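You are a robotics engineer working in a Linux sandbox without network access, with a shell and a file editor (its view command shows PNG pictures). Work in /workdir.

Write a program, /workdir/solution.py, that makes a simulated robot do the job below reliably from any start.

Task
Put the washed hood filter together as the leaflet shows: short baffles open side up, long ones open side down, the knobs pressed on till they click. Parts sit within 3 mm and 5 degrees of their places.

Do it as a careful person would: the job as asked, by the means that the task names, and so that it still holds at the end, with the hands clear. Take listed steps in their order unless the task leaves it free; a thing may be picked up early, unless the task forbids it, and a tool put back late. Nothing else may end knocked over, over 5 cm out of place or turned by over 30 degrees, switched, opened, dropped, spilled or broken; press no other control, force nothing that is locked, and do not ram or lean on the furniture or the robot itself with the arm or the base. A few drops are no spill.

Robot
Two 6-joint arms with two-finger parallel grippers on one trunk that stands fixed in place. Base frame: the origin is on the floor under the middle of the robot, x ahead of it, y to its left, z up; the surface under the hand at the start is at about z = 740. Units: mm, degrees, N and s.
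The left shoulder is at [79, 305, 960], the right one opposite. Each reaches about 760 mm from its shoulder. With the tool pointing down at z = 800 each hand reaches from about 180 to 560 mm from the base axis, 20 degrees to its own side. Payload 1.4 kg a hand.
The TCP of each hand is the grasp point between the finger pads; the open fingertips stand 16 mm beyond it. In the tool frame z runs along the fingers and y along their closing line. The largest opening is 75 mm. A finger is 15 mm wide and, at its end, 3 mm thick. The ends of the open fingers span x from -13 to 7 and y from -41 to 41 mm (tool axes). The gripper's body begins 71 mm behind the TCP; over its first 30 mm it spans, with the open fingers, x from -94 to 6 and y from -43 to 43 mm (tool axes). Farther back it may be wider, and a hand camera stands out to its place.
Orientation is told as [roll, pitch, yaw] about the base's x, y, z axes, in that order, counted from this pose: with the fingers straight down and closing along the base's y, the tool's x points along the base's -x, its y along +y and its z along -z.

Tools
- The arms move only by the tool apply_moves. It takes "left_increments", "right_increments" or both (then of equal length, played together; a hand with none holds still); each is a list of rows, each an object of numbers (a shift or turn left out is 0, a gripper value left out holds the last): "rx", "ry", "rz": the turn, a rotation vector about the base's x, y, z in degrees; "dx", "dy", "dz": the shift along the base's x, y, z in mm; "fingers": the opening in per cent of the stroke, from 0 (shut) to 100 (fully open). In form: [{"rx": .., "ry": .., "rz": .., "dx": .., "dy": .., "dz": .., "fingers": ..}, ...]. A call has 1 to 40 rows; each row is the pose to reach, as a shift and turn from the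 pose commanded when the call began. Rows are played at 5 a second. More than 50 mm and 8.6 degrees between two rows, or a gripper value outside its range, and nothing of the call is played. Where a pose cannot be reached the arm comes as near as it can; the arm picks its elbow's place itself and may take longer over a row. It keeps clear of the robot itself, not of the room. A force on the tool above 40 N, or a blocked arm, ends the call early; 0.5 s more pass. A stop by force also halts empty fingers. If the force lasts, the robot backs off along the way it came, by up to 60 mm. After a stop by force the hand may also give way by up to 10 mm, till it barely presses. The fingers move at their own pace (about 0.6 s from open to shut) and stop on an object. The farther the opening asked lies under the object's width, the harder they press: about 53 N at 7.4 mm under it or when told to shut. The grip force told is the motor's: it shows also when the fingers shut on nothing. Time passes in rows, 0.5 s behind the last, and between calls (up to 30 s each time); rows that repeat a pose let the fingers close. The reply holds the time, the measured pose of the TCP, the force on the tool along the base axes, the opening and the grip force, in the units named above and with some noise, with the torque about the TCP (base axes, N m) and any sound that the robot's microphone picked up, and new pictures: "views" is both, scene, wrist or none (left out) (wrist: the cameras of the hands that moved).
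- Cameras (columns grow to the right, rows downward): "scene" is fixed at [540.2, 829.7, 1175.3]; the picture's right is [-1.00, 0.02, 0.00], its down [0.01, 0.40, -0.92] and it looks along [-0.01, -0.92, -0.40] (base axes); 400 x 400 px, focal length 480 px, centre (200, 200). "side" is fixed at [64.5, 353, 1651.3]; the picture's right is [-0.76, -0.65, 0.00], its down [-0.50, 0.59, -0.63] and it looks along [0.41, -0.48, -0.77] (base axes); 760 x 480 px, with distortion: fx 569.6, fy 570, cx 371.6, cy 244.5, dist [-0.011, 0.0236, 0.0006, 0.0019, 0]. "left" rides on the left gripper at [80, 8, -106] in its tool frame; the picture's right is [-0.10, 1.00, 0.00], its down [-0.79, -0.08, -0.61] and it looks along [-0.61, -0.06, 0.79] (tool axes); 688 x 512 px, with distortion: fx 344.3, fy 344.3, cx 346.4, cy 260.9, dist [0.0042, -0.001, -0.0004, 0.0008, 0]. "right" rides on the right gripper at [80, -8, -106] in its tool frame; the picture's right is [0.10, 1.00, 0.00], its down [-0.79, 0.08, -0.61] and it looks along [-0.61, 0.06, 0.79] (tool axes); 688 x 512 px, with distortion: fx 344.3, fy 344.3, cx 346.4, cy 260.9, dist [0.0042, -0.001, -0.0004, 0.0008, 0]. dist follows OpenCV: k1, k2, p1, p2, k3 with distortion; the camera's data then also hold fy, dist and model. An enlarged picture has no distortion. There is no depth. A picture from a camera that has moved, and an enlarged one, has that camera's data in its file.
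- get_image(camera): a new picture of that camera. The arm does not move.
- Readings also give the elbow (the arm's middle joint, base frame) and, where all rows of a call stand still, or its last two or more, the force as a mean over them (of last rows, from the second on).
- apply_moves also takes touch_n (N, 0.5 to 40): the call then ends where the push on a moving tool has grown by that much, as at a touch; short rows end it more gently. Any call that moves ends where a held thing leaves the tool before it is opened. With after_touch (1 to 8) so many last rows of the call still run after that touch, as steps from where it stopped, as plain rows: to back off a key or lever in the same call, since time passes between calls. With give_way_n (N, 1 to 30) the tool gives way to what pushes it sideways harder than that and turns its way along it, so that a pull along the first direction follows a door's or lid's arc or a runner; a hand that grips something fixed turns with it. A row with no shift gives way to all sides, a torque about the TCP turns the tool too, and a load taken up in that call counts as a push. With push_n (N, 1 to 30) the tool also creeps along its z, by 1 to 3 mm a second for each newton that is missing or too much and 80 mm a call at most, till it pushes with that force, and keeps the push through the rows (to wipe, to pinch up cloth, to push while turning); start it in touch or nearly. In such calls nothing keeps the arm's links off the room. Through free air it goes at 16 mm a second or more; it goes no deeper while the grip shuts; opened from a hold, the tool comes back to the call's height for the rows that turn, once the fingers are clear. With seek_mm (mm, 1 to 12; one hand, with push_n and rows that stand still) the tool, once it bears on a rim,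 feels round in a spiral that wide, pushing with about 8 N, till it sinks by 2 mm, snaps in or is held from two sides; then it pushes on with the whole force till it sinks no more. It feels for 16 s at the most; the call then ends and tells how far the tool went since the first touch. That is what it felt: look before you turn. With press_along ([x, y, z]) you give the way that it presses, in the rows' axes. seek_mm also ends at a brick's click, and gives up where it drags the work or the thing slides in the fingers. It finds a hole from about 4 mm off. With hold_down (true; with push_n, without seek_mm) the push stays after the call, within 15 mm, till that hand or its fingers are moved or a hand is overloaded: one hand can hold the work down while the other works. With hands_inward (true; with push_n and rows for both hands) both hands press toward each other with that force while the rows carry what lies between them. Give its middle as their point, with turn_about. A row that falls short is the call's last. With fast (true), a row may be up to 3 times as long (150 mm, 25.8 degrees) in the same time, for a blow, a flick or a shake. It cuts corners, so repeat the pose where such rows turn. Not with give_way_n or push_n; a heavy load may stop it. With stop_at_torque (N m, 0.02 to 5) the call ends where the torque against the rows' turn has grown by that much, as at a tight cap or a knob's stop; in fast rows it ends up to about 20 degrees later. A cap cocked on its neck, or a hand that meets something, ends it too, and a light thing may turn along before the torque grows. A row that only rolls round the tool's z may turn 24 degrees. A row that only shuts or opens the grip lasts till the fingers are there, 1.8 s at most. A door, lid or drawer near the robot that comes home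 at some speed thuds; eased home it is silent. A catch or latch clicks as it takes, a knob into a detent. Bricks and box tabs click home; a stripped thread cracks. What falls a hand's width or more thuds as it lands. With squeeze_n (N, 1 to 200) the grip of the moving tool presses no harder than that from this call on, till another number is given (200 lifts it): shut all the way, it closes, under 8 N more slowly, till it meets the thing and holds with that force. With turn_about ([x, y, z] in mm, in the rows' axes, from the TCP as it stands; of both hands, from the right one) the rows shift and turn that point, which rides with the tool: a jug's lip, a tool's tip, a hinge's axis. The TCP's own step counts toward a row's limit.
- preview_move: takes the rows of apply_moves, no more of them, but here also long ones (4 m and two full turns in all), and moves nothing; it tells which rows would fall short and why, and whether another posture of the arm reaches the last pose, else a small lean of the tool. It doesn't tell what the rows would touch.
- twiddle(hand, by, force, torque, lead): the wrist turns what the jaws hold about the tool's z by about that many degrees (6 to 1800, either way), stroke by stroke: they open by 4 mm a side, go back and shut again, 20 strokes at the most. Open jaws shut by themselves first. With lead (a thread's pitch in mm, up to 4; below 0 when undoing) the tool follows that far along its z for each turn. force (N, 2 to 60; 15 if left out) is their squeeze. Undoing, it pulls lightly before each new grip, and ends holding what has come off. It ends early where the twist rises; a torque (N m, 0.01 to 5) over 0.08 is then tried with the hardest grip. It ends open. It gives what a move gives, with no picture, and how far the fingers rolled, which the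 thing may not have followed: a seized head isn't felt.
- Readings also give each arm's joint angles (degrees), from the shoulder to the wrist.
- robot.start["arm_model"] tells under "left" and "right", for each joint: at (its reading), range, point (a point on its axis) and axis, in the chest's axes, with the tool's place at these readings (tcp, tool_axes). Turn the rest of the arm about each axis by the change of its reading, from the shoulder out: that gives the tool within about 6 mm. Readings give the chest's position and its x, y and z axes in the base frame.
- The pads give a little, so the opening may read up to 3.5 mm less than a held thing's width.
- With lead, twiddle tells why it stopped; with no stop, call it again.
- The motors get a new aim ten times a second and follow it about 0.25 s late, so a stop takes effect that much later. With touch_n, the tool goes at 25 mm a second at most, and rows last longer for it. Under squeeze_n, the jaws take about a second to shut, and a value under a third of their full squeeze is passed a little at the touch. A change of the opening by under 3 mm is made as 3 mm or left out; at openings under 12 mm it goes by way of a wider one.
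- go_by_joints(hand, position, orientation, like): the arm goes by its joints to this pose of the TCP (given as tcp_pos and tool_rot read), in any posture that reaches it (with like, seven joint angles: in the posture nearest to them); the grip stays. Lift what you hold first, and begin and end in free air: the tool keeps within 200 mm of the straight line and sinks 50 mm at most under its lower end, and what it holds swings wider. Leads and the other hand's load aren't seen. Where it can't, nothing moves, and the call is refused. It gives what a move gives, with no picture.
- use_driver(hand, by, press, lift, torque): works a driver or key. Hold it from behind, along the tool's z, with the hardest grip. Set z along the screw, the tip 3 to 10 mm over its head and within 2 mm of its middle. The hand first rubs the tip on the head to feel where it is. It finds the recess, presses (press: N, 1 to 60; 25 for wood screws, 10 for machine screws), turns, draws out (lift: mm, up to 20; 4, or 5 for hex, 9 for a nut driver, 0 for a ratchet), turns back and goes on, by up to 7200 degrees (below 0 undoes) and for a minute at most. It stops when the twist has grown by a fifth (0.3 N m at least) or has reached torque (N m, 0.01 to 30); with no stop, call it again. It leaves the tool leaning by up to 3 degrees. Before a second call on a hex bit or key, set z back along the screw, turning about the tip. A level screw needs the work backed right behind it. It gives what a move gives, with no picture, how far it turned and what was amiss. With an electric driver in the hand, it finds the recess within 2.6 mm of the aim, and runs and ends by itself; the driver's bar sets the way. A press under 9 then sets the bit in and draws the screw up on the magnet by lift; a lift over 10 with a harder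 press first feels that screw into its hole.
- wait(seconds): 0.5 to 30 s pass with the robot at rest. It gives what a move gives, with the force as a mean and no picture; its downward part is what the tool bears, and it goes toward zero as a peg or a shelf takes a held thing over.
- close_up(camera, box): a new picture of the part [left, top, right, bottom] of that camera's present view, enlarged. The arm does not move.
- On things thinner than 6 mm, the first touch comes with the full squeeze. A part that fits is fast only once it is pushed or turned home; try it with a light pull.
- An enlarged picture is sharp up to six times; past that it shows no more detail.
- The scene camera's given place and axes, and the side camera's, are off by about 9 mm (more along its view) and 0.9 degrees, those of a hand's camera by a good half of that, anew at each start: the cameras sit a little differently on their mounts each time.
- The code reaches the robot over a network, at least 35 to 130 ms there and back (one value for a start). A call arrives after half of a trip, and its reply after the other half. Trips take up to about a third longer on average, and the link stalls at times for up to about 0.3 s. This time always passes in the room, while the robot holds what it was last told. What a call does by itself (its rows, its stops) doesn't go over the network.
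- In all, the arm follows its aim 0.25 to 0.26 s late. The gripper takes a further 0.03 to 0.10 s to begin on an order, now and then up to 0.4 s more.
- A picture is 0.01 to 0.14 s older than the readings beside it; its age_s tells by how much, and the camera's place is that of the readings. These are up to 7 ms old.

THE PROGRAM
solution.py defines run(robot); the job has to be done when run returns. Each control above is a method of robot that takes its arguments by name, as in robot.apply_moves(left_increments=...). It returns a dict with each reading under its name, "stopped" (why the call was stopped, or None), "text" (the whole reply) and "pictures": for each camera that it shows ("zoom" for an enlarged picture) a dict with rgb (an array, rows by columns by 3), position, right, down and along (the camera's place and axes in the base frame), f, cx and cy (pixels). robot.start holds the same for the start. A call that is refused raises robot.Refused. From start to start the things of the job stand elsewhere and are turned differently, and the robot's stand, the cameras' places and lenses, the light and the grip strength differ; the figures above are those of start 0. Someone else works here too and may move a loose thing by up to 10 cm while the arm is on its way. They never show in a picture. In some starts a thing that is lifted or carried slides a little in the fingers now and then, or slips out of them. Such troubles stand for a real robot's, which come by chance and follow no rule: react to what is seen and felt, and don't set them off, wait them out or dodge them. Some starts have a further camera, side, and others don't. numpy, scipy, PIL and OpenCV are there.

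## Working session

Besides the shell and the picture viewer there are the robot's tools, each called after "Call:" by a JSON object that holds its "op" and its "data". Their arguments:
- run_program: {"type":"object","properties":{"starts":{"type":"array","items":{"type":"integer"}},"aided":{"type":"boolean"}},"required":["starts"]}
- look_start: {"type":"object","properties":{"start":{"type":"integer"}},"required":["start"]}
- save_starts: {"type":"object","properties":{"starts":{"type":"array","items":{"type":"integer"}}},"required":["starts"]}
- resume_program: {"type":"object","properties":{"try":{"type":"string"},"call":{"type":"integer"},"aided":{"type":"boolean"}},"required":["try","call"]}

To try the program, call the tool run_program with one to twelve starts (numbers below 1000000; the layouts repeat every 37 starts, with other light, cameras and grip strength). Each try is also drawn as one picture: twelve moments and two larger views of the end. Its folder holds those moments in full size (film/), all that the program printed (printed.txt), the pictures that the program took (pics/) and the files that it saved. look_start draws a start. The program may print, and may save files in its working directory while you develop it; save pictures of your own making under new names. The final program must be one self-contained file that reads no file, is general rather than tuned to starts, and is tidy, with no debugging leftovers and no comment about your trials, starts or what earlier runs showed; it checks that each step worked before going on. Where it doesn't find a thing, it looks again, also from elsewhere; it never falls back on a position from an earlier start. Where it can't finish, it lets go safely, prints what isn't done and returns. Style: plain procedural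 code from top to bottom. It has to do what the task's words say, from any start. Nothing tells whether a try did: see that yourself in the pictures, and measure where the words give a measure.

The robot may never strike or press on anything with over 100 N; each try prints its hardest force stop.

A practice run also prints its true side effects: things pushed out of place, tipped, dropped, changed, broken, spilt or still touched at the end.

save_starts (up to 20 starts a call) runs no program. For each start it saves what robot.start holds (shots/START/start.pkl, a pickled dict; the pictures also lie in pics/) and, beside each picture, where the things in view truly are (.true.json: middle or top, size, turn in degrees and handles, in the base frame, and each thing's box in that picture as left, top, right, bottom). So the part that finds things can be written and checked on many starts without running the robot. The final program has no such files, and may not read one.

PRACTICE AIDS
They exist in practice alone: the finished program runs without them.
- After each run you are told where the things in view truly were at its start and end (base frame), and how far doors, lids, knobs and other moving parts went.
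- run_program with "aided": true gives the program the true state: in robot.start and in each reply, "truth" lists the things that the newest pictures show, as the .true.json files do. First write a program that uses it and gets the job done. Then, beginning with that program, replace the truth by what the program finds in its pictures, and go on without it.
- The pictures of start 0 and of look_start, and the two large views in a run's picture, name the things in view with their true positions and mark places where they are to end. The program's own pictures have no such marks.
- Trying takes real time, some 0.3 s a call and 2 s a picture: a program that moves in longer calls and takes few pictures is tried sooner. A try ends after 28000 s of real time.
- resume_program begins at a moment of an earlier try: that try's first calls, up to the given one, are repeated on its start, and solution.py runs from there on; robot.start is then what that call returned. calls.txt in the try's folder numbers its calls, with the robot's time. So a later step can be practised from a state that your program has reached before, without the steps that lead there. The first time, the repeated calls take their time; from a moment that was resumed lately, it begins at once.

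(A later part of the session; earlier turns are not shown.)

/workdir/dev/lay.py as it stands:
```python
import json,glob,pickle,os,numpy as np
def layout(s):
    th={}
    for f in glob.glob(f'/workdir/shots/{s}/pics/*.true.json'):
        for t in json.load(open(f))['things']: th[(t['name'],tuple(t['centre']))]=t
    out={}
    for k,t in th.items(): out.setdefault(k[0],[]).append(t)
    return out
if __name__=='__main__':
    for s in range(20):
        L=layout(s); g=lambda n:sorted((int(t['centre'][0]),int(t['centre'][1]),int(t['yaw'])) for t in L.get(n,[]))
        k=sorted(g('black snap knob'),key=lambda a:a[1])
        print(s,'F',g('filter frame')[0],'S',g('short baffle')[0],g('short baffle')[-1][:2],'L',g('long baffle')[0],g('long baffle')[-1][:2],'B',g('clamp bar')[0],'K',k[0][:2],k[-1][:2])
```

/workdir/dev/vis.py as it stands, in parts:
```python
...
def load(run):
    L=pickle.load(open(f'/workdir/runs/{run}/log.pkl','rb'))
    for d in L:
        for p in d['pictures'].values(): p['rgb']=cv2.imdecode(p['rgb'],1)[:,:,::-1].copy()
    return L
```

View /workdir/dev/m.png

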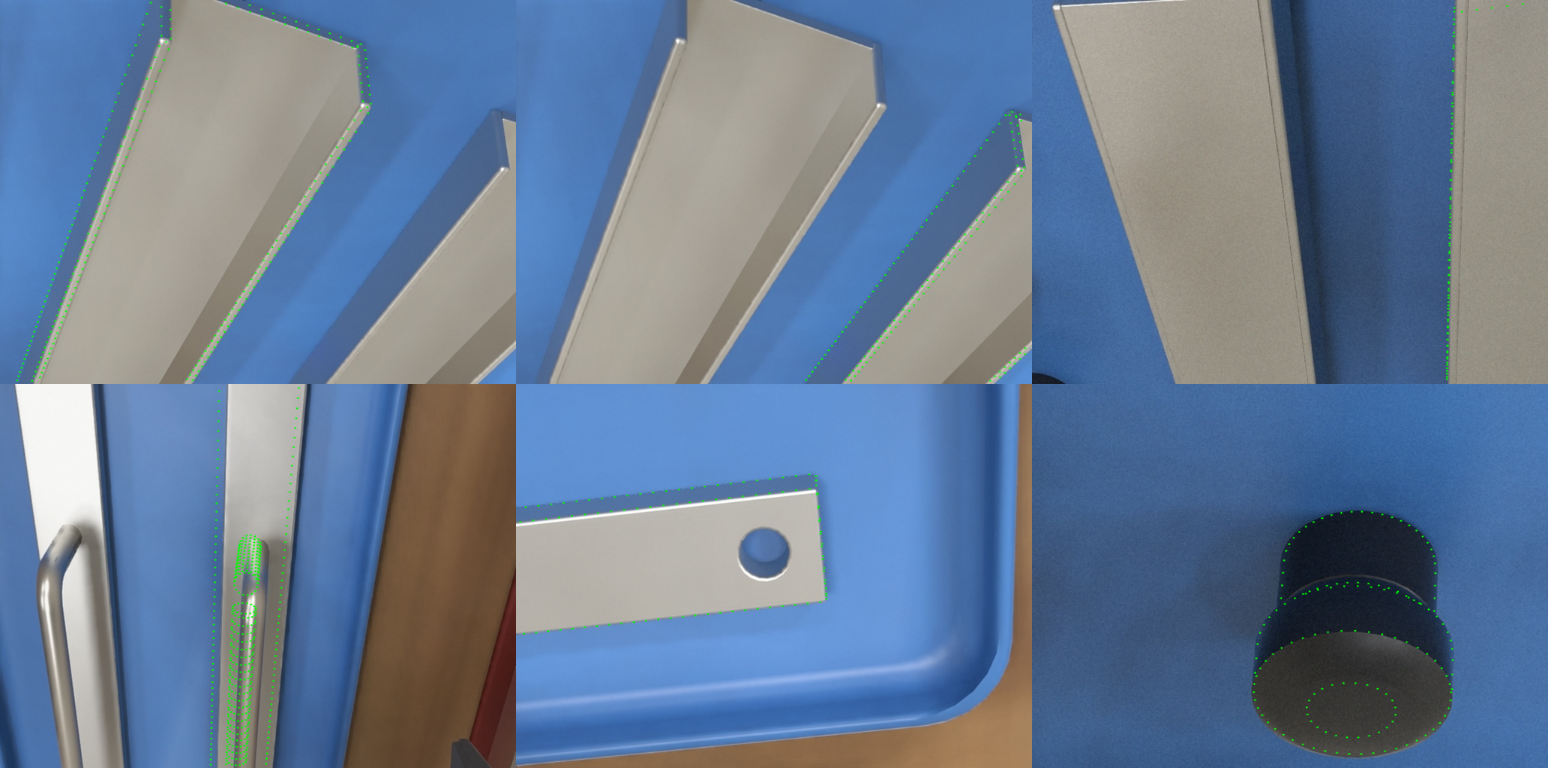

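View /workdir/dev/m2.png

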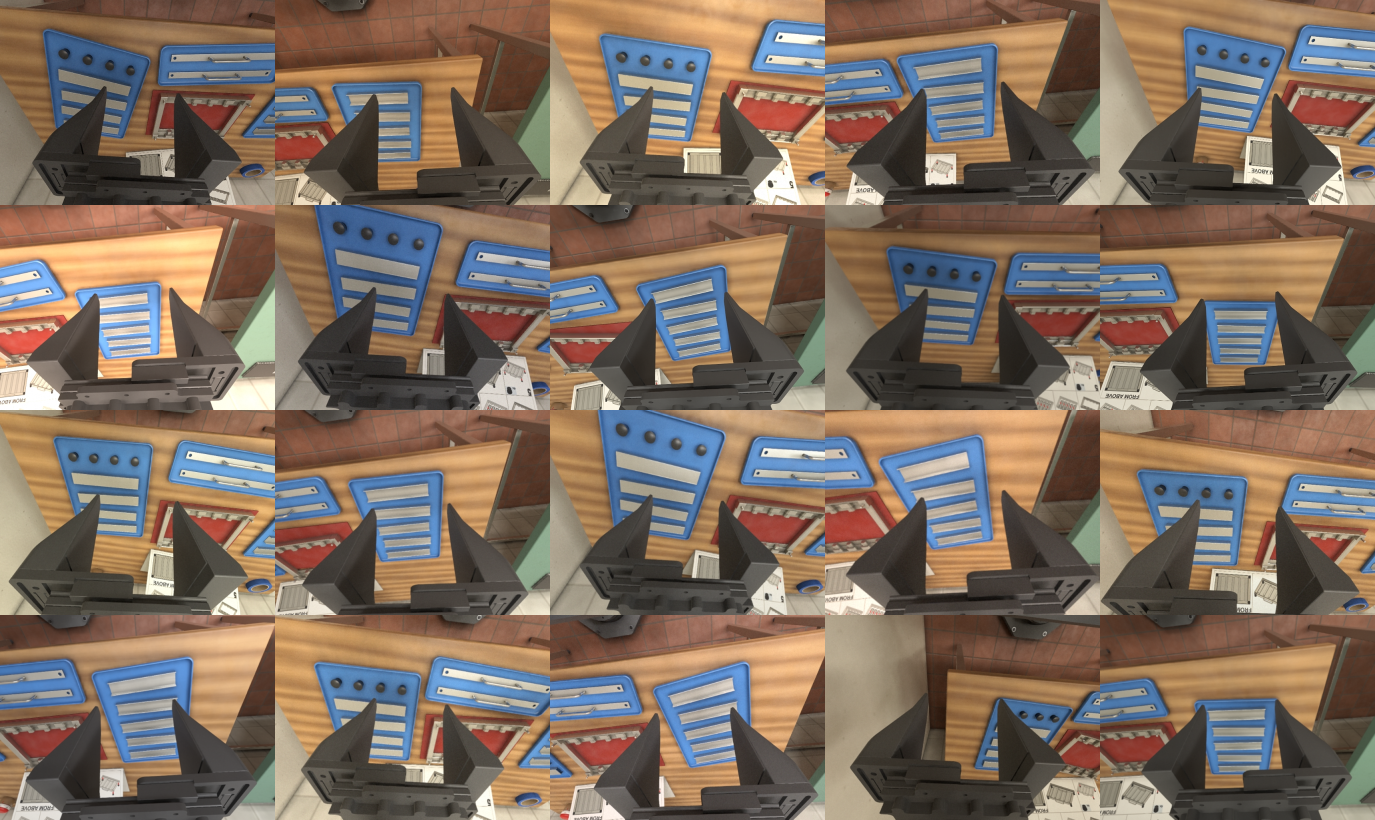

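```bash
mkdir -p /workdir/src; cd /workdir/src; cat > a_geometry.py <<'E'
"""Puts the hood filter together: short baffles, long baffles, clamp bars, knobs.

The hand cameras fit edge models of the frame and the parts. A Kalman filter turns these fits into
the poses of the things and into a correction of each arm's readings. Parts that one arm cannot
carry all the way are set down where the other arm reaches them. Units: mm, degrees, N.
"""
from types import SimpleNamespace as Record

import cv2
import numpy as np
from numpy.linalg import inv, norm
from scipy.spatial import ConvexHull

HANDS = ("left", "right")
SIDE = {"left": 1, "right": -1}
OTHER = {"left": "right", "right": "left"}
REST_Z = 744.0      # things on the trays and on the mat stand at this height
SAFE_Z = 825.0      # nothing carried goes lower than this on its way
PITCH = 52.06       # from one baffle to the next
STUD_X, STUD_Y = 88.7, 132.2


# ---------------------------------------------------------------- poses

def pose(shift=(0, 0, 0), turn=(0, 0, 0)):
    T = np.eye(4)
    T[:3, :3] = cv2.Rodrigues(np.radians(np.asarray(turn, float)))[0]
    T[:3, 3] = shift
    return T


def spin(x=0, y=0, z=0):
    return pose(turn=(x, y, z))


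def twist(d):
    return pose(d[:3], d[3:])


def turn_of(R):
    return np.degrees(cv2.Rodrigues(np.ascontiguousarray(R[:3, :3]))[0].ravel())


def between(A, B):
    """Shift and turn from A to B, in the axes of A."""
    D = inv(A) @ B
    return np.r_[D[:3, 3], turn_of(D)]


def apply(T, points):
    return np.asarray(points, float) @ T[:3, :3].T + T[:3, 3]


def raised(T, height):
    return pose((0, 0, height)) @ T


def heading(T):
    return np.degrees(np.arctan2(T[1, 0], T[0, 0]))


def leaning(lean):
    """The tool pointing down, its fingers leaning toward +x and closing along y."""
    return spin(y=180 - lean)


# ---------------------------------------------------------------- shapes

def solid(points):
    """A convex body: its corners, its face planes, and its edges with the two face normals."""
    hull = ConvexHull(points)
    eq = hull.equations
    edges = [np.r_[hull.points[np.delete(corners, k)].ravel(), eq[i, :3], eq[j, :3]]
             for i, corners in enumerate(hull.simplices) for k, j in enumerate(hull.neighbors[i])
             if j > i and eq[i, :3] @ eq[j, :3] < 0.99999]
    planes = eq[np.unique(np.round(eq, 4) + 0.0, axis=0, return_index=True)[1]]
    return Record(points=hull.points[hull.vertices], planes=planes, edges=np.array(edges))


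def block(*layers):
    return solid([(x, y, z) for x0, x1, y0, y1, z in layers for x in (x0, x1) for y in (y0, y1)])


def box(x0, x1, y0, y1, z0, z1):
    return block((x0, x1, y0, y1, z0), (x0, x1, y0, y1, z1))


def circle(radius, z):
    a = np.arange(24) * np.pi / 12
    return np.c_[radius * np.cos(a), radius * np.sin(a), np.full(24, z)]


def lathe(T, *rings):
    return solid(apply(T, np.vstack([circle(radius, z) for radius, z in rings])))


def hole(x, radius, z):
    """The edges round the top of a hole."""
    a = circle(radius, z) + (x, 0, 0)
    b = np.roll(a, 1, axis=0)
    return np.c_[a, b, np.tile((0, 0, 1), (24, 1)), ((x, 0, z) - (a + b) / 2) / radius]


def depth_in(solids, points):
    """How deep each point lies in the nearest body; below zero outside."""
    return np.max([-(points @ s.planes[:, :3].T + s.planes[:, 3]).max(1) for s in solids], axis=0)


def shape(solids, step, more_edges=()):
    """Bodies together with points spread along their outer edges."""
    edges = np.vstack([s.edges for s in solids] + list(more_edges))
    length = norm(edges[:, 3:6] - edges[:, :3], axis=1)
    count = np.ceil(length / step).astype(int)
    part = np.concatenate([(np.arange(n) + 0.5) / n for n in count])[:, None]
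    edges, length, count = (np.repeat(a, count, axis=0) for a in (edges, length, count))
    run, n1, n2 = edges[:, 3:6] - edges[:, :3], edges[:, 6:9], edges[:, 9:]
    points = edges[:, :3] + part * run
    weight = np.minimum(1, length / count / (0.7 * step))
    weight *= np.where(np.maximum(n1[:, 2], n2[:, 2]) > 0.5, 1, 0.6)
    keep = depth_in(solids, points + 0.1 * (n1 + n2)) < 0
    corners = np.vstack([s.points for s in solids])
    return Record(solids=solids, points=points[keep], along=(run / length[:, None])[keep], n1=n1[keep],
                  n2=n2[keep], weight=weight[keep], low=corners.min(0), high=corners.max(0))


def frame_shape():
    solids = []
    for s in (-1, 1):
        rail = (-79.4, 79.4, s * 121.8, s * 142)
        wall = (s * 97.3, s * 100.5, -122.1, 122.1)
        solids += [block((*rail, 0), (*rail, 14.8), (-79.4, 79.4, s * 123.7, s * 140.3, 18.3)),
                   block((*wall, 0), (*wall, 16), (s * 98, s * 99.8, -122.1, 122.1, 19.2)),
                   box(s * 64.1, s * 98, -122.1, 122.1, 0, 3.5),
                   box(s * 81.3, s * 98, -122.1, 122.1, 1, 7.2)]
        for t in (-1, 1):
            solids += [box(s * 79.4, s * 100.5, t * 122.1, t * 142, 0, 22.7),
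                       lathe(pose((s * STUD_X, t * STUD_Y, 0)), (2.95, 20), (2.95, 37), (1.95, 38))]
        for y in PITCH * np.arange(-1.5, 2):
            tooth = (s * 66.1, s * 81.1, y - 8.2, y + 8.2)
            seat = (s * 81.7, s * 97.5, y - 14.3, y + 14.3)
            solids += [block((*tooth, 1), (*tooth, 11.1), (s * 66.1, s * 81.1, y - 5.4, y + 5.4, 16)),
                       block((*seat, 2), (*seat, 17.1), (s * 82.7, s * 96, y - 11.9, y + 11.9, 21))]
    return shape(solids, 4)


def bar_shape():
    solids = [box(-141, 141, -8.85, 8.85, 0, 5.5),
              lathe(pose((0, 0, 33.5), (0, 90, 0)), (2.8, -41), (2.8, 41))]
    solids += [lathe(pose((x, 0, 0)), (2.8, 4), (2.8, 29.5)) for x in (-45, 45)]
    return shape(solids, 3, [hole(x, 4, 5.5) for x in (-STUD_Y, STUD_Y)])


def finger_solids(width):
    """The outer ends of the fingers, in the tool's axes."""
    corners = [(6, 0, 16), (-6.5, 0, 16), (6, 1.9, 16), (-6.5, 1.9, 16),
               (6.5, 1.8, -40), (6.5, 15.4, -40), (-54.8, 1.8, -40), (-54.8, 1.9, -40)]
    return [solid([(x, s * (width / 2 + y), z) for x, y, z in corners]) for s in (-1, 1)]


def hand_solids(width):
    """A generous outline of the gripper, in the tool's axes."""
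    corners = [(7, 0, 16), (-8, 0, 16), (7, 3, 16), (-8, 3, 16),
               (7, 0, -71), (7, 28, -71), (-94, 0, -71), (-94, 10, -71)]
    fingers = [solid([(x, s * (width / 2 + y), z) for x, y, z in corners]) for s in (-1, 1)]
    return fingers + [box(-94, 8, -55, 55, -105, -60), box(-80, -8, -36, 36, -240, -100)]


# Loose parts have their origin in the middle of their foot and their length along x.
SHAPES = {
    "frame": frame_shape(),
    "short": shape([box(-80, 80, -15.5, 15.5, 0, 1.4)]
                   + [box(-80, 80, s * 15.5, s * 16.85, 0, 12.85) for s in (-1, 1)], 3),
    "long": shape([box(-95.5, 95.5, -16.6, 16.6, 0, 12.8)], 3),
    "bar": bar_shape(),
    "knob": shape([lathe(pose(), (8.75, 0), (8.75, 10.7)),
                   lathe(pose(), (8.75, 9.7), (11, 12), (11, 17.8), (5, 19.8))], 2),
}

# Where the parts belong, in the frame's axes and in the order of the leaflet.
PLACES = {
    "short": [pose((0, k * PITCH, 3.5)) for k in range(-2, 3)],
    "long": [pose((0, (k + 0.5) * PITCH, 8.5)) for k in range(-2, 2)],
    "bar": [pose((s * STUD_X, 0, 22.7), (0, 0, 90)) for s in (-1, 1)],
    "knob": [pose((s * STUD_X, t * STUD_Y, 28.2)) for s in (-1, 1) for t in (-1, 1)],
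}


# ---------------------------------------------------------------- the arms

LINKS = np.array([(0, 0, 0), (20, 0, 0), (0, 0, 264), (245, 0, 60), (74, 0, 0), (0, 0, 0)], float)
AXES = np.array([(0, 0, 1), (0, 1, 0), (0, 1, 0), (0, 1, 0), (0, 0, 1), (1, 0, 0)], float)
FLANGE = pose((166.4, 0, -44), (0, 90, 0))
FOREARM, FOREARM_BEND = np.hypot(245, 60), np.degrees(np.arctan2(245, 60))
LOWEST = np.array([-140, -88, 16 - FOREARM_BEND, -88, -88, -118])
HIGHEST = np.array([140, 118, 85, 88, 88, 118])
MASSES = [(1.4, (0, 0, 132)), (1.0, (122, 0, 30)), (0.45, (37, 0, 0)), (0.4, (35, 0, 0)), (0.8, (70, 0, 0))]
FRICTION = np.array([0.15, 0.35, 0.35, 0.35, 0.25, 0.25])   # a joint trails its command by this much


def shoulder(hand):
    return np.array([60, 300 * SIDE[hand], 960.0])


def links(hand, q):
    frames = [pose(shoulder(hand))]
    for link, axis, angle in zip(LINKS, AXES, q):
        frames.append(frames[-1] @ pose(link, axis * angle))
    return frames[1:]


def forward(hand, q):
    return links(hand, q)[-1] @ FLANGE


def joints_for(hand, T):
    """The joint angles for a tool pose. Out of reach, the elbow comes out straight."""
    wrist = T @ inv(FLANGE)
    x, y, z = wrist[:3, 3] - shoulder(hand)
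    base = np.arctan2(y, x)
    R = spin(z=-np.degrees(base)) @ wrist
    pitch = np.arctan2(-R[2, 0], R[0, 0])
    out, up = np.hypot(x, y) - 20 - 74 * np.cos(pitch), z + 74 * np.sin(pitch)
    bend = np.arccos(np.clip((out ** 2 + up ** 2 - 264 ** 2 - FOREARM ** 2) / (528 * FOREARM), -1, 1))
    upper = np.arctan2(out, up) - np.arctan2(FOREARM * np.sin(bend), 264 + FOREARM * np.cos(bend))
    elbow = bend - np.radians(FOREARM_BEND)
    return np.degrees([base, upper, elbow, pitch - upper - elbow,
                       np.arcsin(np.clip(R[1, 0], -1, 1)), np.arctan2(-R[1, 2], R[1, 1])])


def gravity_torques(hand, q):
    frames = links(hand, q)
    torques, mass, moment = np.zeros(6), 0, np.zeros(3)
    for j in range(5, 0, -1):
        kg, centre = MASSES[j - 1]
        mass, moment = mass + kg, moment + kg * apply(frames[j], centre)
        arm, axis = moment - mass * frames[j][:3, 3], frames[j][:3, :3] @ AXES[j]
        torques[j] = 0.0098 * (axis[1] * arm[0] - axis[0] * arm[1])
    return torques


def read_tool(reply, hand):
    roll, pitch, yaw = reply[hand + "_tool_rot"]
    return pose(reply[hand + "_tcp_pos"], (0, 0, yaw)) @ spin(y=pitch) @ spin(x=roll) @ leaning(0)
E
python - <<'E'
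import time,pickle
t=time.time()
exec(open('a_geometry.py').read()); print(time.time()-t,{k:len(s.points) for k,s in SHAPES.items()})
np.set_printoptions(precision=2,suppress=True,linewidth=150)
for i in range(20):
    S=pickle.load(open(f'../shots/{i}/start.pkl','rb')); o=[]
    for h in HANDS:
        T=read_tool(S,h); q=joints_for(h,T); p=S['pictures'][h]
        C=np.eye(4); C[:3,:3]=np.c_[p['right'],p['down'],p['along']]; C[:3,3]=p['position']; M=inv(T)@C
        o+=[M[:3,3].round(),M[:3,2],round(p['f']),p['rgb'].shape[:2]]
        if i<2: print(q,S[h+'_joint angles'],between(forward(h,q),T),gravity_torques(h,q))
    print(i,*o)
E
```

```text
0.47443532943725586 {'frame': 3404, 'short': 636, 'long': 324, 'bar': 1608, 'knob': 576}
[14.44  6.92 11.61 71.4   0.7  14.24] [-14.5, 6.8, 0.0, 101.8, 71.3, 90.7, -14.3] [-0.  0. -0.  0.  0.  0.] [ 0.    6.34  5.29  0.   -0.01 -0.  ]
[ 2.64  8.58  4.67 76.74  0.3   2.64] [2.6, 8.6, 0.0, 94.7, 76.7, 89.7, 2.5] [0. 0. 0. 0. 0. 0.] [ 0.    6.6   5.31  0.   -0.    0.  ]
0 [  78.    8. -106.] [-0.61 -0.06  0.79] 344 (512, 688) [  81.   -8. -106.] [-0.61  0.06  0.79] 344 (512, 688)
[16.06  6.5  12.04 71.73  0.49 15.96] [-16.1, 6.5, 0.0, 102.1, 71.7, 90.5, -16.0] [0. 0. 0. 0. 0. 0.] [ 0.    6.26  5.28 -0.01 -0.01  0.  ]
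[ 2.5   4.12 14.39 71.97  0.32  2.5 ] [2.6, 4.1, 0.0, 104.4, 72.0, 89.7, 2.5] [ 0.  0. -0.  0.  0.  0.] [ 0.    5.9   5.28 -0.01 -0.    0.  ]
1 [  81.    8. -105.] [-0.61 -0.06  0.79] 344 (512, 688) [  79.   -8. -106.] [-0.61  0.06  0.79] 344 (512, 688)
2 [  77.    7. -101.] [-0.61 -0.06  0.79] 344 (512, 688) [  78.   -8. -106.] [-0.61  0.06  0.79] 344 (512, 688)
3 [  79.    9. -106.] [-0.61 -0.06  0.79] 344 (512, 688) [  80.   -9. -106.] [-0.61  0.06  0.79] 344 (512, 688)
4 [  79.    9. -106.] [-0.61 -0.06  0.79] 344 (512, 688) [  80.   -9. -106.] [-0.61  0.06  0.79] 344 (512, 688)
5 [  81.    7. -106.] [-0.61 -0.06  0.79] 344 (512, 688) [  79.   -8. -106.] [-0.61  0.06  0.79] 344 (512, 688)
6 [  79.    9. -106.] [-0.61 -0.06  0.79] 344 (512, 688) [  80.   -8. -106.] [-0.61  0.06  0.79] 344 (512, 688)
7 [  81.    8. -106.] [-0.61 -0.06  0.79] 344 (512, 688) [  79.   -8. -106.] [-0.61  0.06  0.79] 344 (512, 688)
8 [  79.    9. -106.] [-0.61 -0.06  0.79] 344 (512, 688) [  80.   -8. -106.] [-0.61  0.06  0.79] 344 (512, 688)
9 [  79.    7. -106.] [-0.61 -0.06  0.79] 344 (512, 688) [  80.   -7. -106.] [-0.61  0.06  0.79] 344 (512, 688)
10 [  80.    8. -106.] [-0.61 -0.06  0.79] 344 (512, 688) [  79.   -8. -106.] [-0.61  0.06  0.79] 344 (512, 688)
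11 [  79.    9. -106.] [-0.61 -0.06  0.79] 344 (512, 688) [  80.   -8. -106.] [-0.61  0.06  0.79] 344 (512, 688)
12 [  78.    9. -106.] [-0.61 -0.06  0.79] 344 (512, 688) [  80.   -8. -106.] [-0.61  0.06  0.79] 344 (512, 688)
13 [  79.    7. -106.] [-0.61 -0.06  0.79] 344 (512, 688) [  80.   -7. -106.] [-0.61  0.06  0.79] 344 (512, 688)
14 [  80.    6. -106.] [-0.61 -0.06  0.79] 344 (512, 688) [  79.   -7. -106.] [-0.61  0.06  0.79] 344 (512, 688)
15 [  79.    7. -106.] [-0.61 -0.06  0.79] 344 (512, 688) [  80.   -7. -106.] [-0.61  0.06  0.79] 344 (512, 688)
16 [  79.    6. -106.] [-0.61 -0.06  0.79] 344 (512, 688) [  80.   -7. -106.] [-0.61  0.06  0.79] 344 (512, 688)
17 [  81.    9. -106.] [-0.61 -0.06  0.79] 344 (512, 688) [  79.   -9. -106.] [-0.61  0.06  0.79] 344 (512, 688)
18 [  78.    8. -106.] [-0.61 -0.06  0.79] 344 (512, 688) [  81.   -8. -106.] [-0.61  0.06  0.79] 344 (512, 688)
19 [  78.    7. -106.] [-0.61 -0.06  0.79] 344 (512, 688) [  80.   -7. -106.] [-0.61  0.06  0.79] 344 (512, 688)
```

```bash
cd /workdir/src; cat > b_vision.py <<'E'


# ---------------------------------------------------------------- fitting shapes to a picture

def shot_of(picture):
    """A picture without its distortion, ready for finding edges."""
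    f, centre = picture["f"], np.array([picture["cx"], picture["cy"]]) - 0.5
    lens = [np.array([[f, 0, centre[0]], [0, fy, centre[1]], [0, 0, 1]]) for fy in (picture.get("fy", f), f)]
    maps = cv2.initUndistortRectifyMap(lens[0], np.array(picture.get("dist", [0] * 5), float), None, lens[1],
                                       picture["rgb"].shape[1::-1], cv2.CV_32F)
    rgb = cv2.remap(picture["rgb"], *maps, cv2.INTER_CUBIC, borderMode=cv2.BORDER_REPLICATE)
    return Record(rgb=rgb, f=f, centre=centre, size=np.array(rgb.shape[1::-1]),
                  tone=cv2.GaussianBlur(np.log(rgb.astype(np.float32) + 25), (0, 0), 0.7))


def pixels(shot, points):
    return shot.centre + shot.f * points[:, :2] / np.maximum(points[:, 2:], 1)


def in_picture(shot, points):
    u = pixels(shot, points)
    return (points[:, 2] > 15) & (u > 3).all(1) & (u < shot.size - 4).all(1)


def behind(solids, T, points, grow):
    """Which points the bodies at T hide; T and the points are in the camera's axes."""
    back = inv(T)
    rays, hidden = points @ back[:3, :3].T, np.zeros(len(points), bool)
    for s in solids:
        slope = s.planes[:, :3] @ rays.T + 1e-9
        t = -(s.planes @ back[:, 3] - grow)[:, None] / slope
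        hidden |= np.where(slope < 0, t, 0).max(0, initial=0) < np.where(slope > 0, t, 1).min(0, initial=1)
    return hidden


def visible(shot, form, T, screens):
    """The edge points that show. Screens are (bodies, pose, margin) that may stand before them."""
    points, rays = apply(T, form.points), form.points - inv(T)[:3, 3]
    front1, front2 = np.sum(rays * form.n1, 1) < 0, np.sum(rays * form.n2, 1) < 0
    crease = front1 & (np.sum(form.n1 * form.n2, 1) < 0.9)
    index = np.flatnonzero(((front1 != front2) | crease) & in_picture(shot, points))
    for solids, place, grow in list(screens) + [(form.solids, T, -0.15)]:
        index = index[~behind(solids, place, points[index], grow)]
    return index


def edges_of(shot, form, T, index, prior):
    """Where these edge points lie in the picture, and how they move across the edge with the pose."""
    points, along = apply(T, form.points[index]), form.along[index] @ T[:3, :3].T
    depth = points[:, 2:]
    tangent = along[:, :2] - points[:, :2] * along[:, 2:] / depth
    length = norm(tangent, axis=1, keepdims=True) + 1e-9
    tangent /= length
    normal = tangent[:, ::-1] * (-1, 1)
    slope = (np.c_[normal, -np.sum(normal * points[:, :2], 1)[:, None] / depth] * shot.f / depth) @ T[:3, :3]
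    J = np.c_[slope, np.radians(np.cross(form.points[index], slope))]
    weight = form.weight[index] * np.minimum(1, length * shot.f / depth)[:, 0]
    leverage = weight * np.sum(J @ inv((J.T * weight) @ J + 30 * inv(prior)) * J, 1)
    return Record(at=pixels(shot, points), tangent=tangent, normal=normal, J=J, weight=weight,
                  share=(weight / weight.sum() + leverage / leverage.sum()) / 2)


def contrast(shot, edges, reach):
    """The strength of the picture's edges, every half pixel across each of the shape's edges."""
    across, tone = np.arange(-reach - 0.5, reach + 0.6, 0.5), 0
    for k in range(-2, 3):
        u = ((edges.at + k * edges.tangent)[:, None] + across[:, None] * edges.normal[:, None]).astype(np.float32)
        tone = tone + cv2.remap(shot.tone, u, None, cv2.INTER_LINEAR, borderMode=cv2.BORDER_REPLICATE)
    return norm(tone[:, 2:] - tone[:, :-2], axis=2) / 5


def rough_fit(shot, form, T, prior, screens, seed):
    """The best of many poses drawn round T."""
    random = np.random.default_rng(seed)
    edges = edges_of(shot, form, T, random.permutation(visible(shot, form, T, screens))[:500], prior)
    spread = np.sqrt(np.sum(edges.J @ prior * edges.J, 1))
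    reach = int(np.clip(3 * np.percentile(spread, 95), 8, 60))
    strength = contrast(shot, edges, reach)
    strength = (strength / (strength + 0.08)).astype(np.float32)
    tries = random.normal(size=(4000, 6)) @ np.linalg.cholesky(prior).T
    for blur in np.geomspace(reach / 6, 0.8, 7):
        ridge = cv2.GaussianBlur(strength, (0, 1), 2 * blur) - cv2.GaussianBlur(strength, (0, 1), 8 * blur)
        ridge[:, [0, -1]] = 0
        column = np.clip(np.rint(2 * (tries @ edges.J.T + reach)), 0, 4 * reach).astype(int)
        score = ridge[np.arange(len(ridge)), column] @ edges.share
        score = score / max(score.max(), 1e-6) - 0.01 * np.sum(tries @ inv(prior) * tries, 1)
        best = tries[np.argsort(-score)[:50]]
        near = inv((edges.J.T * edges.share) @ edges.J / (0.6 * blur) ** 2 + 4 * inv(prior))
        tries = np.vstack([best, np.repeat(best, 20, 0) + random.normal(size=(1000, 6)) @ np.linalg.cholesky(near).T])
    return T @ twist(best[0])


def fine_fit(shot, form, T, expected, prior, screens):
    """Draws the shape's edges onto the picture's. Gives the pose, a score, and the pose's covariance."""
    for reach, widths in ((6, np.geomspace(3, 1.2, 8)), (4, (1.2, 1, 0.8, 0.7, 0.6, 0.6))):
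        index = visible(shot, form, T, screens)
        if len(index) < 12:
            return Record(pose=T, score=0, covariance=prior)
        edges = edges_of(shot, form, T, index, prior)
        strength = contrast(shot, edges, reach)
        a, b, c = strength[:, :-2], strength[:, 1:-1], strength[:, 2:]
        vertex = np.clip(0.5 * (a - c) / np.minimum(a - 2 * b + c, -1e-9), -0.5, 0.5)
        offset = 0.5 * (np.arange(1, 4 * reach) + vertex) - reach
        clear = np.maximum(b - 0.012, 0) * ((b > a) & (b >= c))
        clear = clear / (clear + 0.04)
        step, gone = np.zeros(6), between(expected, T)
        for width in widths:
            miss = offset - (edges.J @ step)[:, None]
            match = clear * np.exp(-0.5 * (miss / width) ** 2)
            total = match.sum(1) + 1e-9
            weighted = edges.J.T * edges.weight * total / (total + 0.25) / (2 * width) ** 2
            covariance = inv(weighted @ edges.J + inv(prior))
            step += covariance @ (weighted @ (np.sum(match * miss, 1) / total) - inv(prior) @ (step + gone))
        T = T @ twist(step)
    return Record(pose=T, score=(clear * np.exp(-0.5 * miss ** 2)).max(1) @ edges.share, covariance=covariance)


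def fit(shot, form, T, prior, screens=()):
    if len(visible(shot, form, T, screens)) < 12:
        return Record(pose=T, score=0, covariance=prior)
    starts = [T] + [rough_fit(shot, form, T, prior, screens, seed) for seed in range(2)]
    fits = [fine_fit(shot, form, start, T, 4 * prior, screens) for start in starts]
    return max(fits, key=lambda f: f.score - 0.004 * between(T, f.pose) @ inv(prior) @ between(T, f.pose))


def camera_mount(reply, hand):
    """Where the camera sits on the tool, measured from the fingertips in its own picture."""
    picture = reply["pictures"][hand]
    left, _, right = np.linalg.svd(np.c_[picture["right"], picture["down"], picture["along"]])
    camera = pose(picture["position"])
    camera[:3, :3] = left @ right
    tips = shape(finger_solids(reply[hand + "_width"]), 2)
    tips.weight *= np.clip((tips.points[:, 2] + 30) / 30, 1e-3, 1)
    prior = np.diag(np.square([4, 4, 5, 0.08, 0.08, 0.08]))
    return inv(fit(shot_of(picture), tips, inv(camera) @ read_tool(reply, hand), prior).pose)


# ---------------------------------------------------------------- spotting things by their colour

CELL = 2.5
GRID = np.stack(np.meshgrid(np.arange(170, 830, CELL), np.arange(-650, 700, CELL), indexing="ij"), -1)
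SHOWS_AT = {"frame": 14, "short": 7, "long": 12.8, "bar": 5.5, "knob": 14}   # height of the face seen from above
SURE = {"frame": 0.45, "short": 0.55, "long": 0.55, "bar": 0.55, "knob": 0.6}


def zones(kind, x, y):
    """The parts of a thing's outline seen from above: those on it and those round it."""
    x, y, (length, width, _) = np.abs(x), np.abs(y), SHAPES[kind].high
    if kind == "knob":
        return [np.hypot(x, y) < 9], [np.abs(np.hypot(x, y) - 22) < 4]
    if kind == "frame":
        return ([(np.abs(x - 83) < 13) & (y < 125), (np.abs(y - 132) < 7) & (x < 90)],
                [(x < 52) & (y < 108), (np.abs(x - 116) < 8) & (y < 140), (np.abs(y - 157) < 8) & (x < 100)])
    on = y < width - 3
    return ([on & (x < length - 3), on & (np.abs(x - length + 9) < 6)],
            [(np.abs(y - width - 9) < 4) & (x < length), on & (np.abs(x - length - 9) < 6)])


def stencil(kind, yaw):
    half = int(norm(SHAPES[kind].high[:2]) / CELL) + 10
    x, y = np.mgrid[-half:half + 1, -half:half + 1] * CELL
    c, s = np.cos(np.radians(yaw)), np.sin(np.radians(yaw))
    on, around = zones(kind, c * x + s * y, c * y - s * x)
    return [np.float32(sum(z / z.sum() for z in group) / len(group) / 2) for group in (on, around)]


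def from_above(shot, camera, height, screens):
    """The picture laid onto a level plane: how metallic and how dark each cell is, zero where unseen."""
    points = apply(inv(camera), np.c_[GRID.reshape(-1, 2), np.full(GRID.size // 2, height)])
    seen = in_picture(shot, points) & (norm(points, axis=1) < 2.6 * (camera[2, 3] - height))
    for solids, place, grow in screens:
        seen[seen] = ~behind(solids, place, points[seen], grow)
    u = pixels(shot, points).reshape(GRID.shape).astype(np.float32)
    rgb = cv2.remap(cv2.GaussianBlur(shot.rgb, (0, 0), 1), u, None, cv2.INTER_LINEAR) + np.float32(1)
    seen, light = seen.reshape(GRID.shape[:2]), rgb.max(2)
    dark = np.clip((0.55 - light / (np.median(light[seen]) if seen.any() else 255)) / 0.1, -1, 1)
    metal = np.minimum(np.clip((rgb.min(2) / light - 0.68) / 0.08, -1, 1), -dark)
    return np.float32(metal * seen), np.float32(dark * seen)


def spot(shot, camera, kind, screens):
    """Level poses at which the picture shows something like this kind of thing, each with a score."""
    metal, dark = from_above(shot, camera, REST_Z + SHOWS_AT[kind], screens)
    yaws = [0] if kind == "knob" else np.arange(-90, 90, 2 if kind == "bar" else 4)
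    scores = []
    for yaw in yaws:
        on, around = stencil(kind, yaw)
        layers = [(dark, on), (np.maximum(dark, metal), -around)] if kind == "knob" else [(metal, on - around)]
        scores.append(sum(cv2.filter2D(a, -1, k, borderType=cv2.BORDER_CONSTANT) for a, k in layers))
    best, which, found = np.max(scores, 0), np.argmax(scores, 0), []
    while best.max() > SURE[kind] and len(found) < 8:
        cell = np.unravel_index(best.argmax(), best.shape)
        found.append((best[cell], kind, pose((*GRID[cell], REST_Z), (0, 0, yaws[which[cell]]))))
        best[norm(GRID - GRID[cell], axis=2) < 24] = 0
    return found


# ---------------------------------------------------------------- what is known, and how well

# An arm's error: its base's pose, its joints' zeros, their sag under weight, and its tool's pose.
ARM_SPREAD = np.r_[4, 4, 4, 0.6, 0.6, 0.6, [1.5] * 6, [0.15] * 6, 3, 3, 3, 1.5, 1.5, 1.5]
ARM_DRIFT = np.r_[[0] * 18, 0.6, 0.6, 0.6, 0.12, 0.12, 0.12]    # what 200 mm of travel add to it
LYING = (15, 15, 0.3, 0.2, 0.1, 6)
GOOD_FIT = 0.42


def begin(robot):
    kinds = ["frame"] + [kind for kind, places in PLACES.items() for _ in places]
    things = [Record(kind=kind, form=SHAPES[kind], pose=None, holder=None, place=None,
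                     slot=np.arange(6) + 48 + 6 * i) for i, kind in enumerate(kinds)]
    arms = {hand: Record(slot=np.arange(24) + 24 * i, mount=camera_mount(robot.start, hand), slack=np.zeros(6),
                         last_look=read_tool(robot.start, hand)) for i, hand in enumerate(HANDS)}
    spread = np.r_[ARM_SPREAD, ARM_SPREAD, np.ones(6 * len(things))]
    return Record(robot=robot, reply=robot.start, arms=arms, things=things, frame=things[0],
                  state=np.zeros(len(spread)), covariance=np.diag(spread ** 2))


def joints(job, hand):
    return joints_for(hand, read_tool(job.reply, hand))


def tool(job, hand, q=None, state=None):
    """The true pose of the tool at these readings of the joints."""
    q = joints(job, hand) if q is None else q
    base, zero, sag, tip = (job.state if state is None else state)[job.arms[hand].slot].reshape(4, 6)
    root = pose(shoulder(hand))
    return root @ twist(base) @ inv(root) @ forward(hand, q + zero + sag * gravity_torques(hand, q)) @ twist(tip)


def aim(job, hand, T):
    """The readings of the joints at which the tool truly is at T."""
    q = joints_for(hand, T)
    for _ in range(2):
        q = joints_for(hand, forward(hand, q) @ inv(tool(job, hand, q)) @ T)
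    return q


def camera(job, hand, state=None):
    return tool(job, hand, state=state) @ job.arms[hand].mount


def where(job, thing, state=None):
    """A thing's pose in the base frame. The pose of a held thing is kept in its tool's axes."""
    own = thing.pose if state is None else thing.pose @ twist(state[thing.slot])
    return tool(job, thing.holder, state=state) @ own if thing.holder else own


def suppose(job, thing, T, spread, holder=None):
    """Forgets what was known about a thing's pose and starts anew from T."""
    thing.pose, thing.holder = T, holder
    job.covariance[thing.slot] = job.covariance[:, thing.slot] = 0
    doubt(job, thing, spread)


def doubt(job, thing, spread):
    job.covariance[thing.slot, thing.slot] += np.square(spread)


def known(job):
    return [thing for thing in job.things if thing.pose is not None]


def photo(job, hand):
    arm, now = job.arms[hand], read_tool(job.reply, hand)
    travel = min(norm(between(arm.last_look, now) * (1, 1, 1, 3, 3, 3)) / 200 + 0.05, 2)
    job.covariance[arm.slot, arm.slot] += travel * ARM_DRIFT ** 2
    arm.last_look = now
    shot = shot_of(job.robot.get_image(camera=hand)["pictures"][hand])
    shot.hand = hand
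    return shot


def hands_in(job, shot):
    back = inv(camera(job, shot.hand))
    return [(hand_solids(job.reply[hand + "_width"]), back @ tool(job, hand), 1.5) for hand in HANDS]


def track(job, shot, thing, leeway=30):
    """Looks for a thing where it is expected, at most about leeway beside that, and learns from it."""
    def view(state):
        return inv(camera(job, shot.hand, state)) @ where(job, thing, state)

    expected, J = view(job.state), np.zeros((6, len(job.state)))
    for i in np.r_[thing.slot, job.arms[shot.hand].slot, job.arms[thing.holder or shot.hand].slot]:
        J[:, i] = between(expected, view(job.state + 0.01 * (np.arange(len(job.state)) == i))) / 0.01
    ray = np.r_[inv(expected)[:3, 3], 0, 0, 0]
    blur = np.diag(np.square([0.15, 0.15, 0.15, 0.1, 0.1, 0.1]))
    blur += np.outer(ray, ray) * (0.002 if thing is job.frame else 0.007) ** 2
    spread = J @ job.covariance @ J.T
    beside = np.diag([1, 1, 1, 0, 0, 1.5]) - np.outer(ray, ray) / (ray @ ray)
    prior = inv(inv(spread + 9 * blur) + beside / leeway ** 2)
    back = inv(camera(job, shot.hand))
    screens = hands_in(job, shot) + [(other.form.solids, back @ where(job, other), 0.7)
                                     for other in known(job) if other is not thing]
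    found = fit(shot, thing.form, expected, prior, screens)
    surprise, total = between(expected, found.pose), spread + found.covariance + blur
    if found.score < GOOD_FIT or surprise @ inv(total) @ surprise > 45:
        return False
    gain = job.covariance @ J.T @ inv(total)
    job.state += gain @ surprise
    job.covariance -= gain @ total @ gain.T
    for other in known(job):
        other.pose = other.pose @ twist(job.state[other.slot])
        job.state[other.slot] = 0
    return True


def recognise(job, shot, kinds):
    """Enters the loose things of these kinds that a picture shows. Gives those that it saw."""
    screens, seen = hands_in(job, shot), []
    spots = [s for kind in kinds for s in spot(shot, camera(job, shot.hand), kind, screens)]
    for _, kind, T in sorted(spots, key=lambda s: -s[0]):
        under = [thing for thing in known(job) if not thing.holder and covers(thing, T[:3, 3])]
        free = [thing for thing in job.things if thing.kind == kind and thing.pose is None]
        thing = (under + free + [None])[0]
        if thing is None or thing.kind != kind or thing.place is not None or any(thing is s for s in seen):
            continue
        before = thing.pose
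        if before is None or not track(job, shot, thing):
            suppose(job, thing, T, LYING if kind != "knob" else LYING[:5] + (0.1,))
            if not track(job, shot, thing, leeway=3):
                thing.pose = before
                continue
        seen.append(thing)
    return seen


def covers(thing, point, margin=8):
    """Whether a point lies over or under a thing that is not held."""
    local = apply(inv(thing.pose), (point[0], point[1], thing.pose[2, 3]))
    return bool((np.abs(local[:2]) < thing.form.high[:2] + margin).all())
E
cat > ../dev/build.sh <<'E'
#!/bin/bash
cd /workdir/src; cat a_*.py b_*.py c_*.py d_*.py > /workdir/dev/main.py 2>/dev/null
E
chmod +x ../dev/build.sh; ../dev/build.sh; cd ../dev; cat > dbg.py <<'E'
import main as m, numpy as np, cv2, pickle, time
np.set_printoptions(precision=2,suppress=True,linewidth=170)
def draw(shot,items,scale=1,gamma=1):
    im=np.uint8(255*(shot.rgb[:,:,::-1]/255)**gamma); im=cv2.resize(im,None,fx=scale,fy=scale,interpolation=cv2.INTER_CUBIC)
    for form,T,scr,col in items:
        i=m.visible(shot,form,T,scr); u=m.pixels(shot,m.apply(T,form.points[i]))
        for q in (u+.5)*scale-.5: cv2.circle(im,(int(q[0]*16),int(q[1]*16)),9,col,-1,cv2.LINE_AA,4)
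    return im
def grid(ims,n,name='/workdir/dev/m.png'):
    ims=list(ims)
    while len(ims)%n: ims.append(ims[0]*0)
    cv2.imwrite(name,np.vstack([np.hstack(ims[i:i+n]) for i in range(0,len(ims),n)]))
E
cat > t1.py <<'E'
from dbg import *
import lay
class R:
    def __init__(s,st): s.start=st
    def get_image(s,camera): return s.start
ims=[]
F=m.fit
def fit(*a,**k):
    r=F(*a,**k); last[:]=[r,a]; return r
m.fit=fit; last=[]
for i in range(20):
    st=pickle.load(open(f'../shots/{i}/start.pkl','rb')); t=time.time(); job=m.begin(R(st)); L=lay.layout(i)
    o=[job.arms[h].mount[:3,3].round(1) for h in m.HANDS]+[round(last[0].score,2)]
    if i in (0,2,5,6): ims.append(draw(last[1][0],[(last[1][1],last[0].pose,(),(0,255,0))],2,.6)[360:660,400:1100])
    for h in m.HANDS:
        shot=m.photo(job,h); seen=m.recognise(job,shot,['frame']); seen+=m.recognise(job,shot,list(m.PLACES))
        o.append(h+':'+''.join(s.kind[0] for s in seen))
    e=[]
    for th in m.known(job):
        n={'frame':'filter frame','short':'short baffle','long':'long baffle','bar':'clamp bar','knob':'black snap knob'}[th.kind]
        e.append(int(min(np.hypot(*(np.array(t_['centre'][:2])-th.pose[:2,3])) for t_ in L[n])))
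    print(i,*o,e,round(time.time()-t,1))
grid(ims,2)
E
python t1.py
```

```text
0 [ 72.2   2.7 -98.1] [  82.2  -11.6 -108.6] 0.71 left:ssslls right:fkkklkblb [7, 16, 19, 23, 31, 741, 663, 3, 4, 6, 6, 1, 3, 4, 5] 5.2
1 [ 78.2   7.6 -99.5] [ 80.3  -8.  -97.8] 0.72 left:s right:kkbbsssl [7, 614, 625, 625, 213, 18, 29, 17, 18] 4.7
2 [  85.7   10.8 -115.9] [  83.2   -7.8 -110.8] 0.69 left:fssssbsb right:fkklkkl [7, 6, 5, 7, 7, 6, 8, 8, 7, 7, 8, 8, 8, 7] 5.2
3 [ 72.    8.2 -99.7] [ 80.  -10.3 -99.3] 0.71 left:sssssb right:fkklkklbl [10, 13, 18, 22, 14, 15, 6, 7, 10, 90, 7, 6, 6, 5, 5] 4.9
4 [  81.2    1.5 -111.8] [  80.7   -7.6 -103.7] 0.68 left:sssss right:flkkkklllb [3, 5, 295, 22, 34, 28, 5, 5, 5, 5, 1, 5, 6, 4, 4] 4.7
5 [  76.7   13.4 -107.4] [  75.7   -3.7 -108.5] 0.7 left:sssss right:lklkll [28, 22, 19, 15, 266, 10, 15, 377, 22, 560, 542] 4.5
6 [  80.7    6.4 -106.6] [  79.3   -5.4 -110.5] 0.7 left:fsssss right:flklkklkb [5, 2, 3, 4, 2, 1, 9, 10, 11, 4, 10, 9, 8, 8] 5.1
7 [  81.8    7.5 -106.5] [  78.6   -8.7 -104.7] 0.68 left:sssss right:kbkkblls [8, 7, 8, 10, 7, 8, 7, 8, 6, 9, 8, 9] 4.7
8 [  84.2    8.1 -103.6] [  77.1   -8.5 -104.7] 0.67 left:fssssslb right:kkklkllbb [19, 11, 8, 13, 16, 20, 399, 17, 21, 33, 13, 47, 10, 13, 16, 19] 5.1
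9 [  81.3    6.3 -106. ] [  82.7   -4.2 -114.8] 0.7 left:sssss right:fkkkkllbl [4, 9, 13, 19, 25, 306, 3, 4, 352, 4, 3, 2, 1, 3] 4.9
10 [ 72.7  12.  -96.8] [  76.    -6.6 -100.8] 0.7 left:sssss right:flkkklbkbll [20, 5, 13, 8, 18, 24, 10, 12, 18, 16, 14, 12, 9, 11, 7, 5] 5.0
11 [  90.    15.1 -109.3] [  79.8  -10.2 -106.6] 0.72 left:sssssl right:fkkkklllsb [10, 10, 12, 11, 14, 338, 323, 3, 8, 6, 9, 2, 1, 4, 0] 5.0
12 [  82.2    6.2 -103.6] [  83.3   -6.2 -113.1] 0.7 left:fsssssbb right:fllkklkklbb [3, 7, 2, 4, 4, 6, 3, 4, 3, 7, 4, 5, 5, 4, 3, 3] 5.6
13 [ 70.3   7.8 -98.8] [ 72.9  -9.3 -99.8] 0.66 left:sssss right:kkkkllll [18, 34, 20, 29, 24, 9, 337, 11, 395, 6, 9, 6, 5] 4.6
14 [  75.6    6.5 -102.4] [ 76.8  -8.2 -93.1] 0.71 left:ssslsls right:kkkklll [24, 28, 26, 11, 242, 344, 729, 10, 351, 9, 10, 10, 8] 5.0
15 [  76.5   10.8 -102.3] [  83.1   -9.9 -113.3] 0.69 left:sssslb right:lsll [6, 25, 7, 8, 647, 702, 7, 348, 27, 11] 5.0
16 [ 77.    1.9 -98.8] [  81.3   -5.1 -112.5] 0.69 left:fkbbssssl right:fkkbkklbs [15, 13, 16, 655, 716, 14, 13, 9, 10, 11, 12, 12, 13] 5.6
17 [  84.9    2.7 -100.8] [ 73.6  -7.9 -99.1] 0.66 left:fsslssbb right:flkkklksbl [13, 3, 5, 10, 14, 687, 718, 23, 23, 23, 9, 9, 26, 23, 22, 20] 5.5
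18 [  78.4   11.7 -106.6] [  73.9   -8.  -111.6] 0.65 left:bsslslsl right:kk [26, 24, 30, 415, 363, 299, 48, 26, 24, 23] 5.0
19 [  80.1    6.7 -108.9] [  76.   -10.8 -108.3] 0.74 left:ssssls right:fkkkbkllssl [12, 9, 19, 22, 22, 283, 412, 0, 2, 324, 11, 2, 2, 3, 2] 5.5
```

```bash
cd /workdir/dev; cat > t2.py <<'E'
from dbg import *
import lay
class R:
    def __init__(s,st): s.start=st
    def get_image(s,camera): return s.start
F=m.fit
def fit(*a,**k):
    r=F(*a,**k); last[:]=[r,a]; return r
m.fit=fit; last=[]; rows=[]
N={'frame':'filter frame','short':'short baffle','long':'long baffle','bar':'clamp bar','knob':'black snap knob'}
for i in range(20):
    st=pickle.load(open(f'../shots/{i}/start.pkl','rb')); job=m.begin(R(st)); L=lay.layout(i); P=job.covariance.copy()
    for h in m.HANDS:
        shot=m.photo(job,h)
        for kind in N:
            job.state[:]=0
            for sc,_,T in m.spot(shot,m.camera(job,h),kind,m.hands_in(job,shot)):
                job.state[:]=0; job.covariance=P.copy(); th=[t for t in job.things if t.kind==kind][0]
                m.suppose(job,th,T,m.LYING); ok=m.track(job,shot,th,3); th.pose=None
                d={k:min(np.hypot(*(np.array(t['centre'][:2])-T[:2,3])) for t in L[N[k]]) for k in N}
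                near=min(d,key=d.get); rows.append((i,h,kind,near if d[near]<45 else 'none',sc,last[0].score,ok,T[0,3],T[1,3]))
pickle.dump(rows,open('/tmp/rows.pkl','wb'))
for kind in N:
    for near in list(N)+['none']:
        r=np.array([x[4:7] for x in rows if x[2]==kind and x[3]==near],float)
        if len(r): print(kind,near,len(r),'tmpl',np.percentile(r[:,0],[0,10,50,90,100]),'fit',np.percentile(r[:,1],[0,10,50,90,100]),r[:,2].sum())
E
python t2.py
```

```text
frame frame 18 tmpl [0.45 0.45 0.49 0.53 0.58] fit [0.49 0.59 0.64 0.67 0.69] 18.0
short short 89 tmpl [0.55 0.63 0.88 1.   1.  ] fit [0.33 0.67 0.75 0.79 0.82] 88.0
short long 68 tmpl [0.56 0.57 0.68 0.76 0.87] fit [0.57 0.6  0.66 0.8  0.82] 68.0
short bar 2 tmpl [0.56 0.56 0.56 0.57 0.57] fit [0.54 0.55 0.55 0.55 0.56] 2.0
short none 139 tmpl [0.55 0.57 0.62 0.67 0.84] fit [0.24 0.34 0.48 0.63 0.8 ] 77.0
long short 113 tmpl [0.55 0.58 0.65 0.7  0.76] fit [0.25 0.66 0.72 0.8  0.84] 112.0
long long 62 tmpl [0.55 0.59 0.75 0.97 1.  ] fit [0.33 0.74 0.82 0.85 0.87] 61.0
long bar 14 tmpl [0.55 0.59 0.62 0.66 0.67] fit [0.51 0.57 0.64 0.68 0.71] 14.0
long none 77 tmpl [0.55 0.56 0.6  0.68 0.75] fit [0.27 0.41 0.57 0.69 0.79] 68.0
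bar frame 1 tmpl [0.56 0.56 0.56 0.56 0.56] fit [0.45 0.45 0.45 0.45 0.45] 1.0
bar short 4 tmpl [0.55 0.55 0.55 0.56 0.56] fit [0.2  0.21 0.24 0.27 0.28] 0.0
bar long 5 tmpl [0.55 0.55 0.56 0.56 0.57] fit [0.2  0.21 0.23 0.27 0.29] 0.0
bar bar 43 tmpl [0.55 0.57 0.64 0.91 0.98] fit [0.52 0.65 0.71 0.75 0.77] 43.0
bar knob 1 tmpl [0.55 0.55 0.55 0.55 0.55] fit [0.23 0.23 0.23 0.23 0.23] 0.0
bar none 60 tmpl [0.55 0.55 0.58 0.63 0.82] fit [0.16 0.27 0.45 0.54 0.58] 37.0
knob knob 82 tmpl [0.66 0.8  0.93 0.98 1.  ] fit [0.44 0.75 0.79 0.82 0.83] 82.0
knob none 13 tmpl [0.6  0.61 0.62 0.71 0.75] fit [0.22 0.29 0.4  0.45 0.47] 4.0
```

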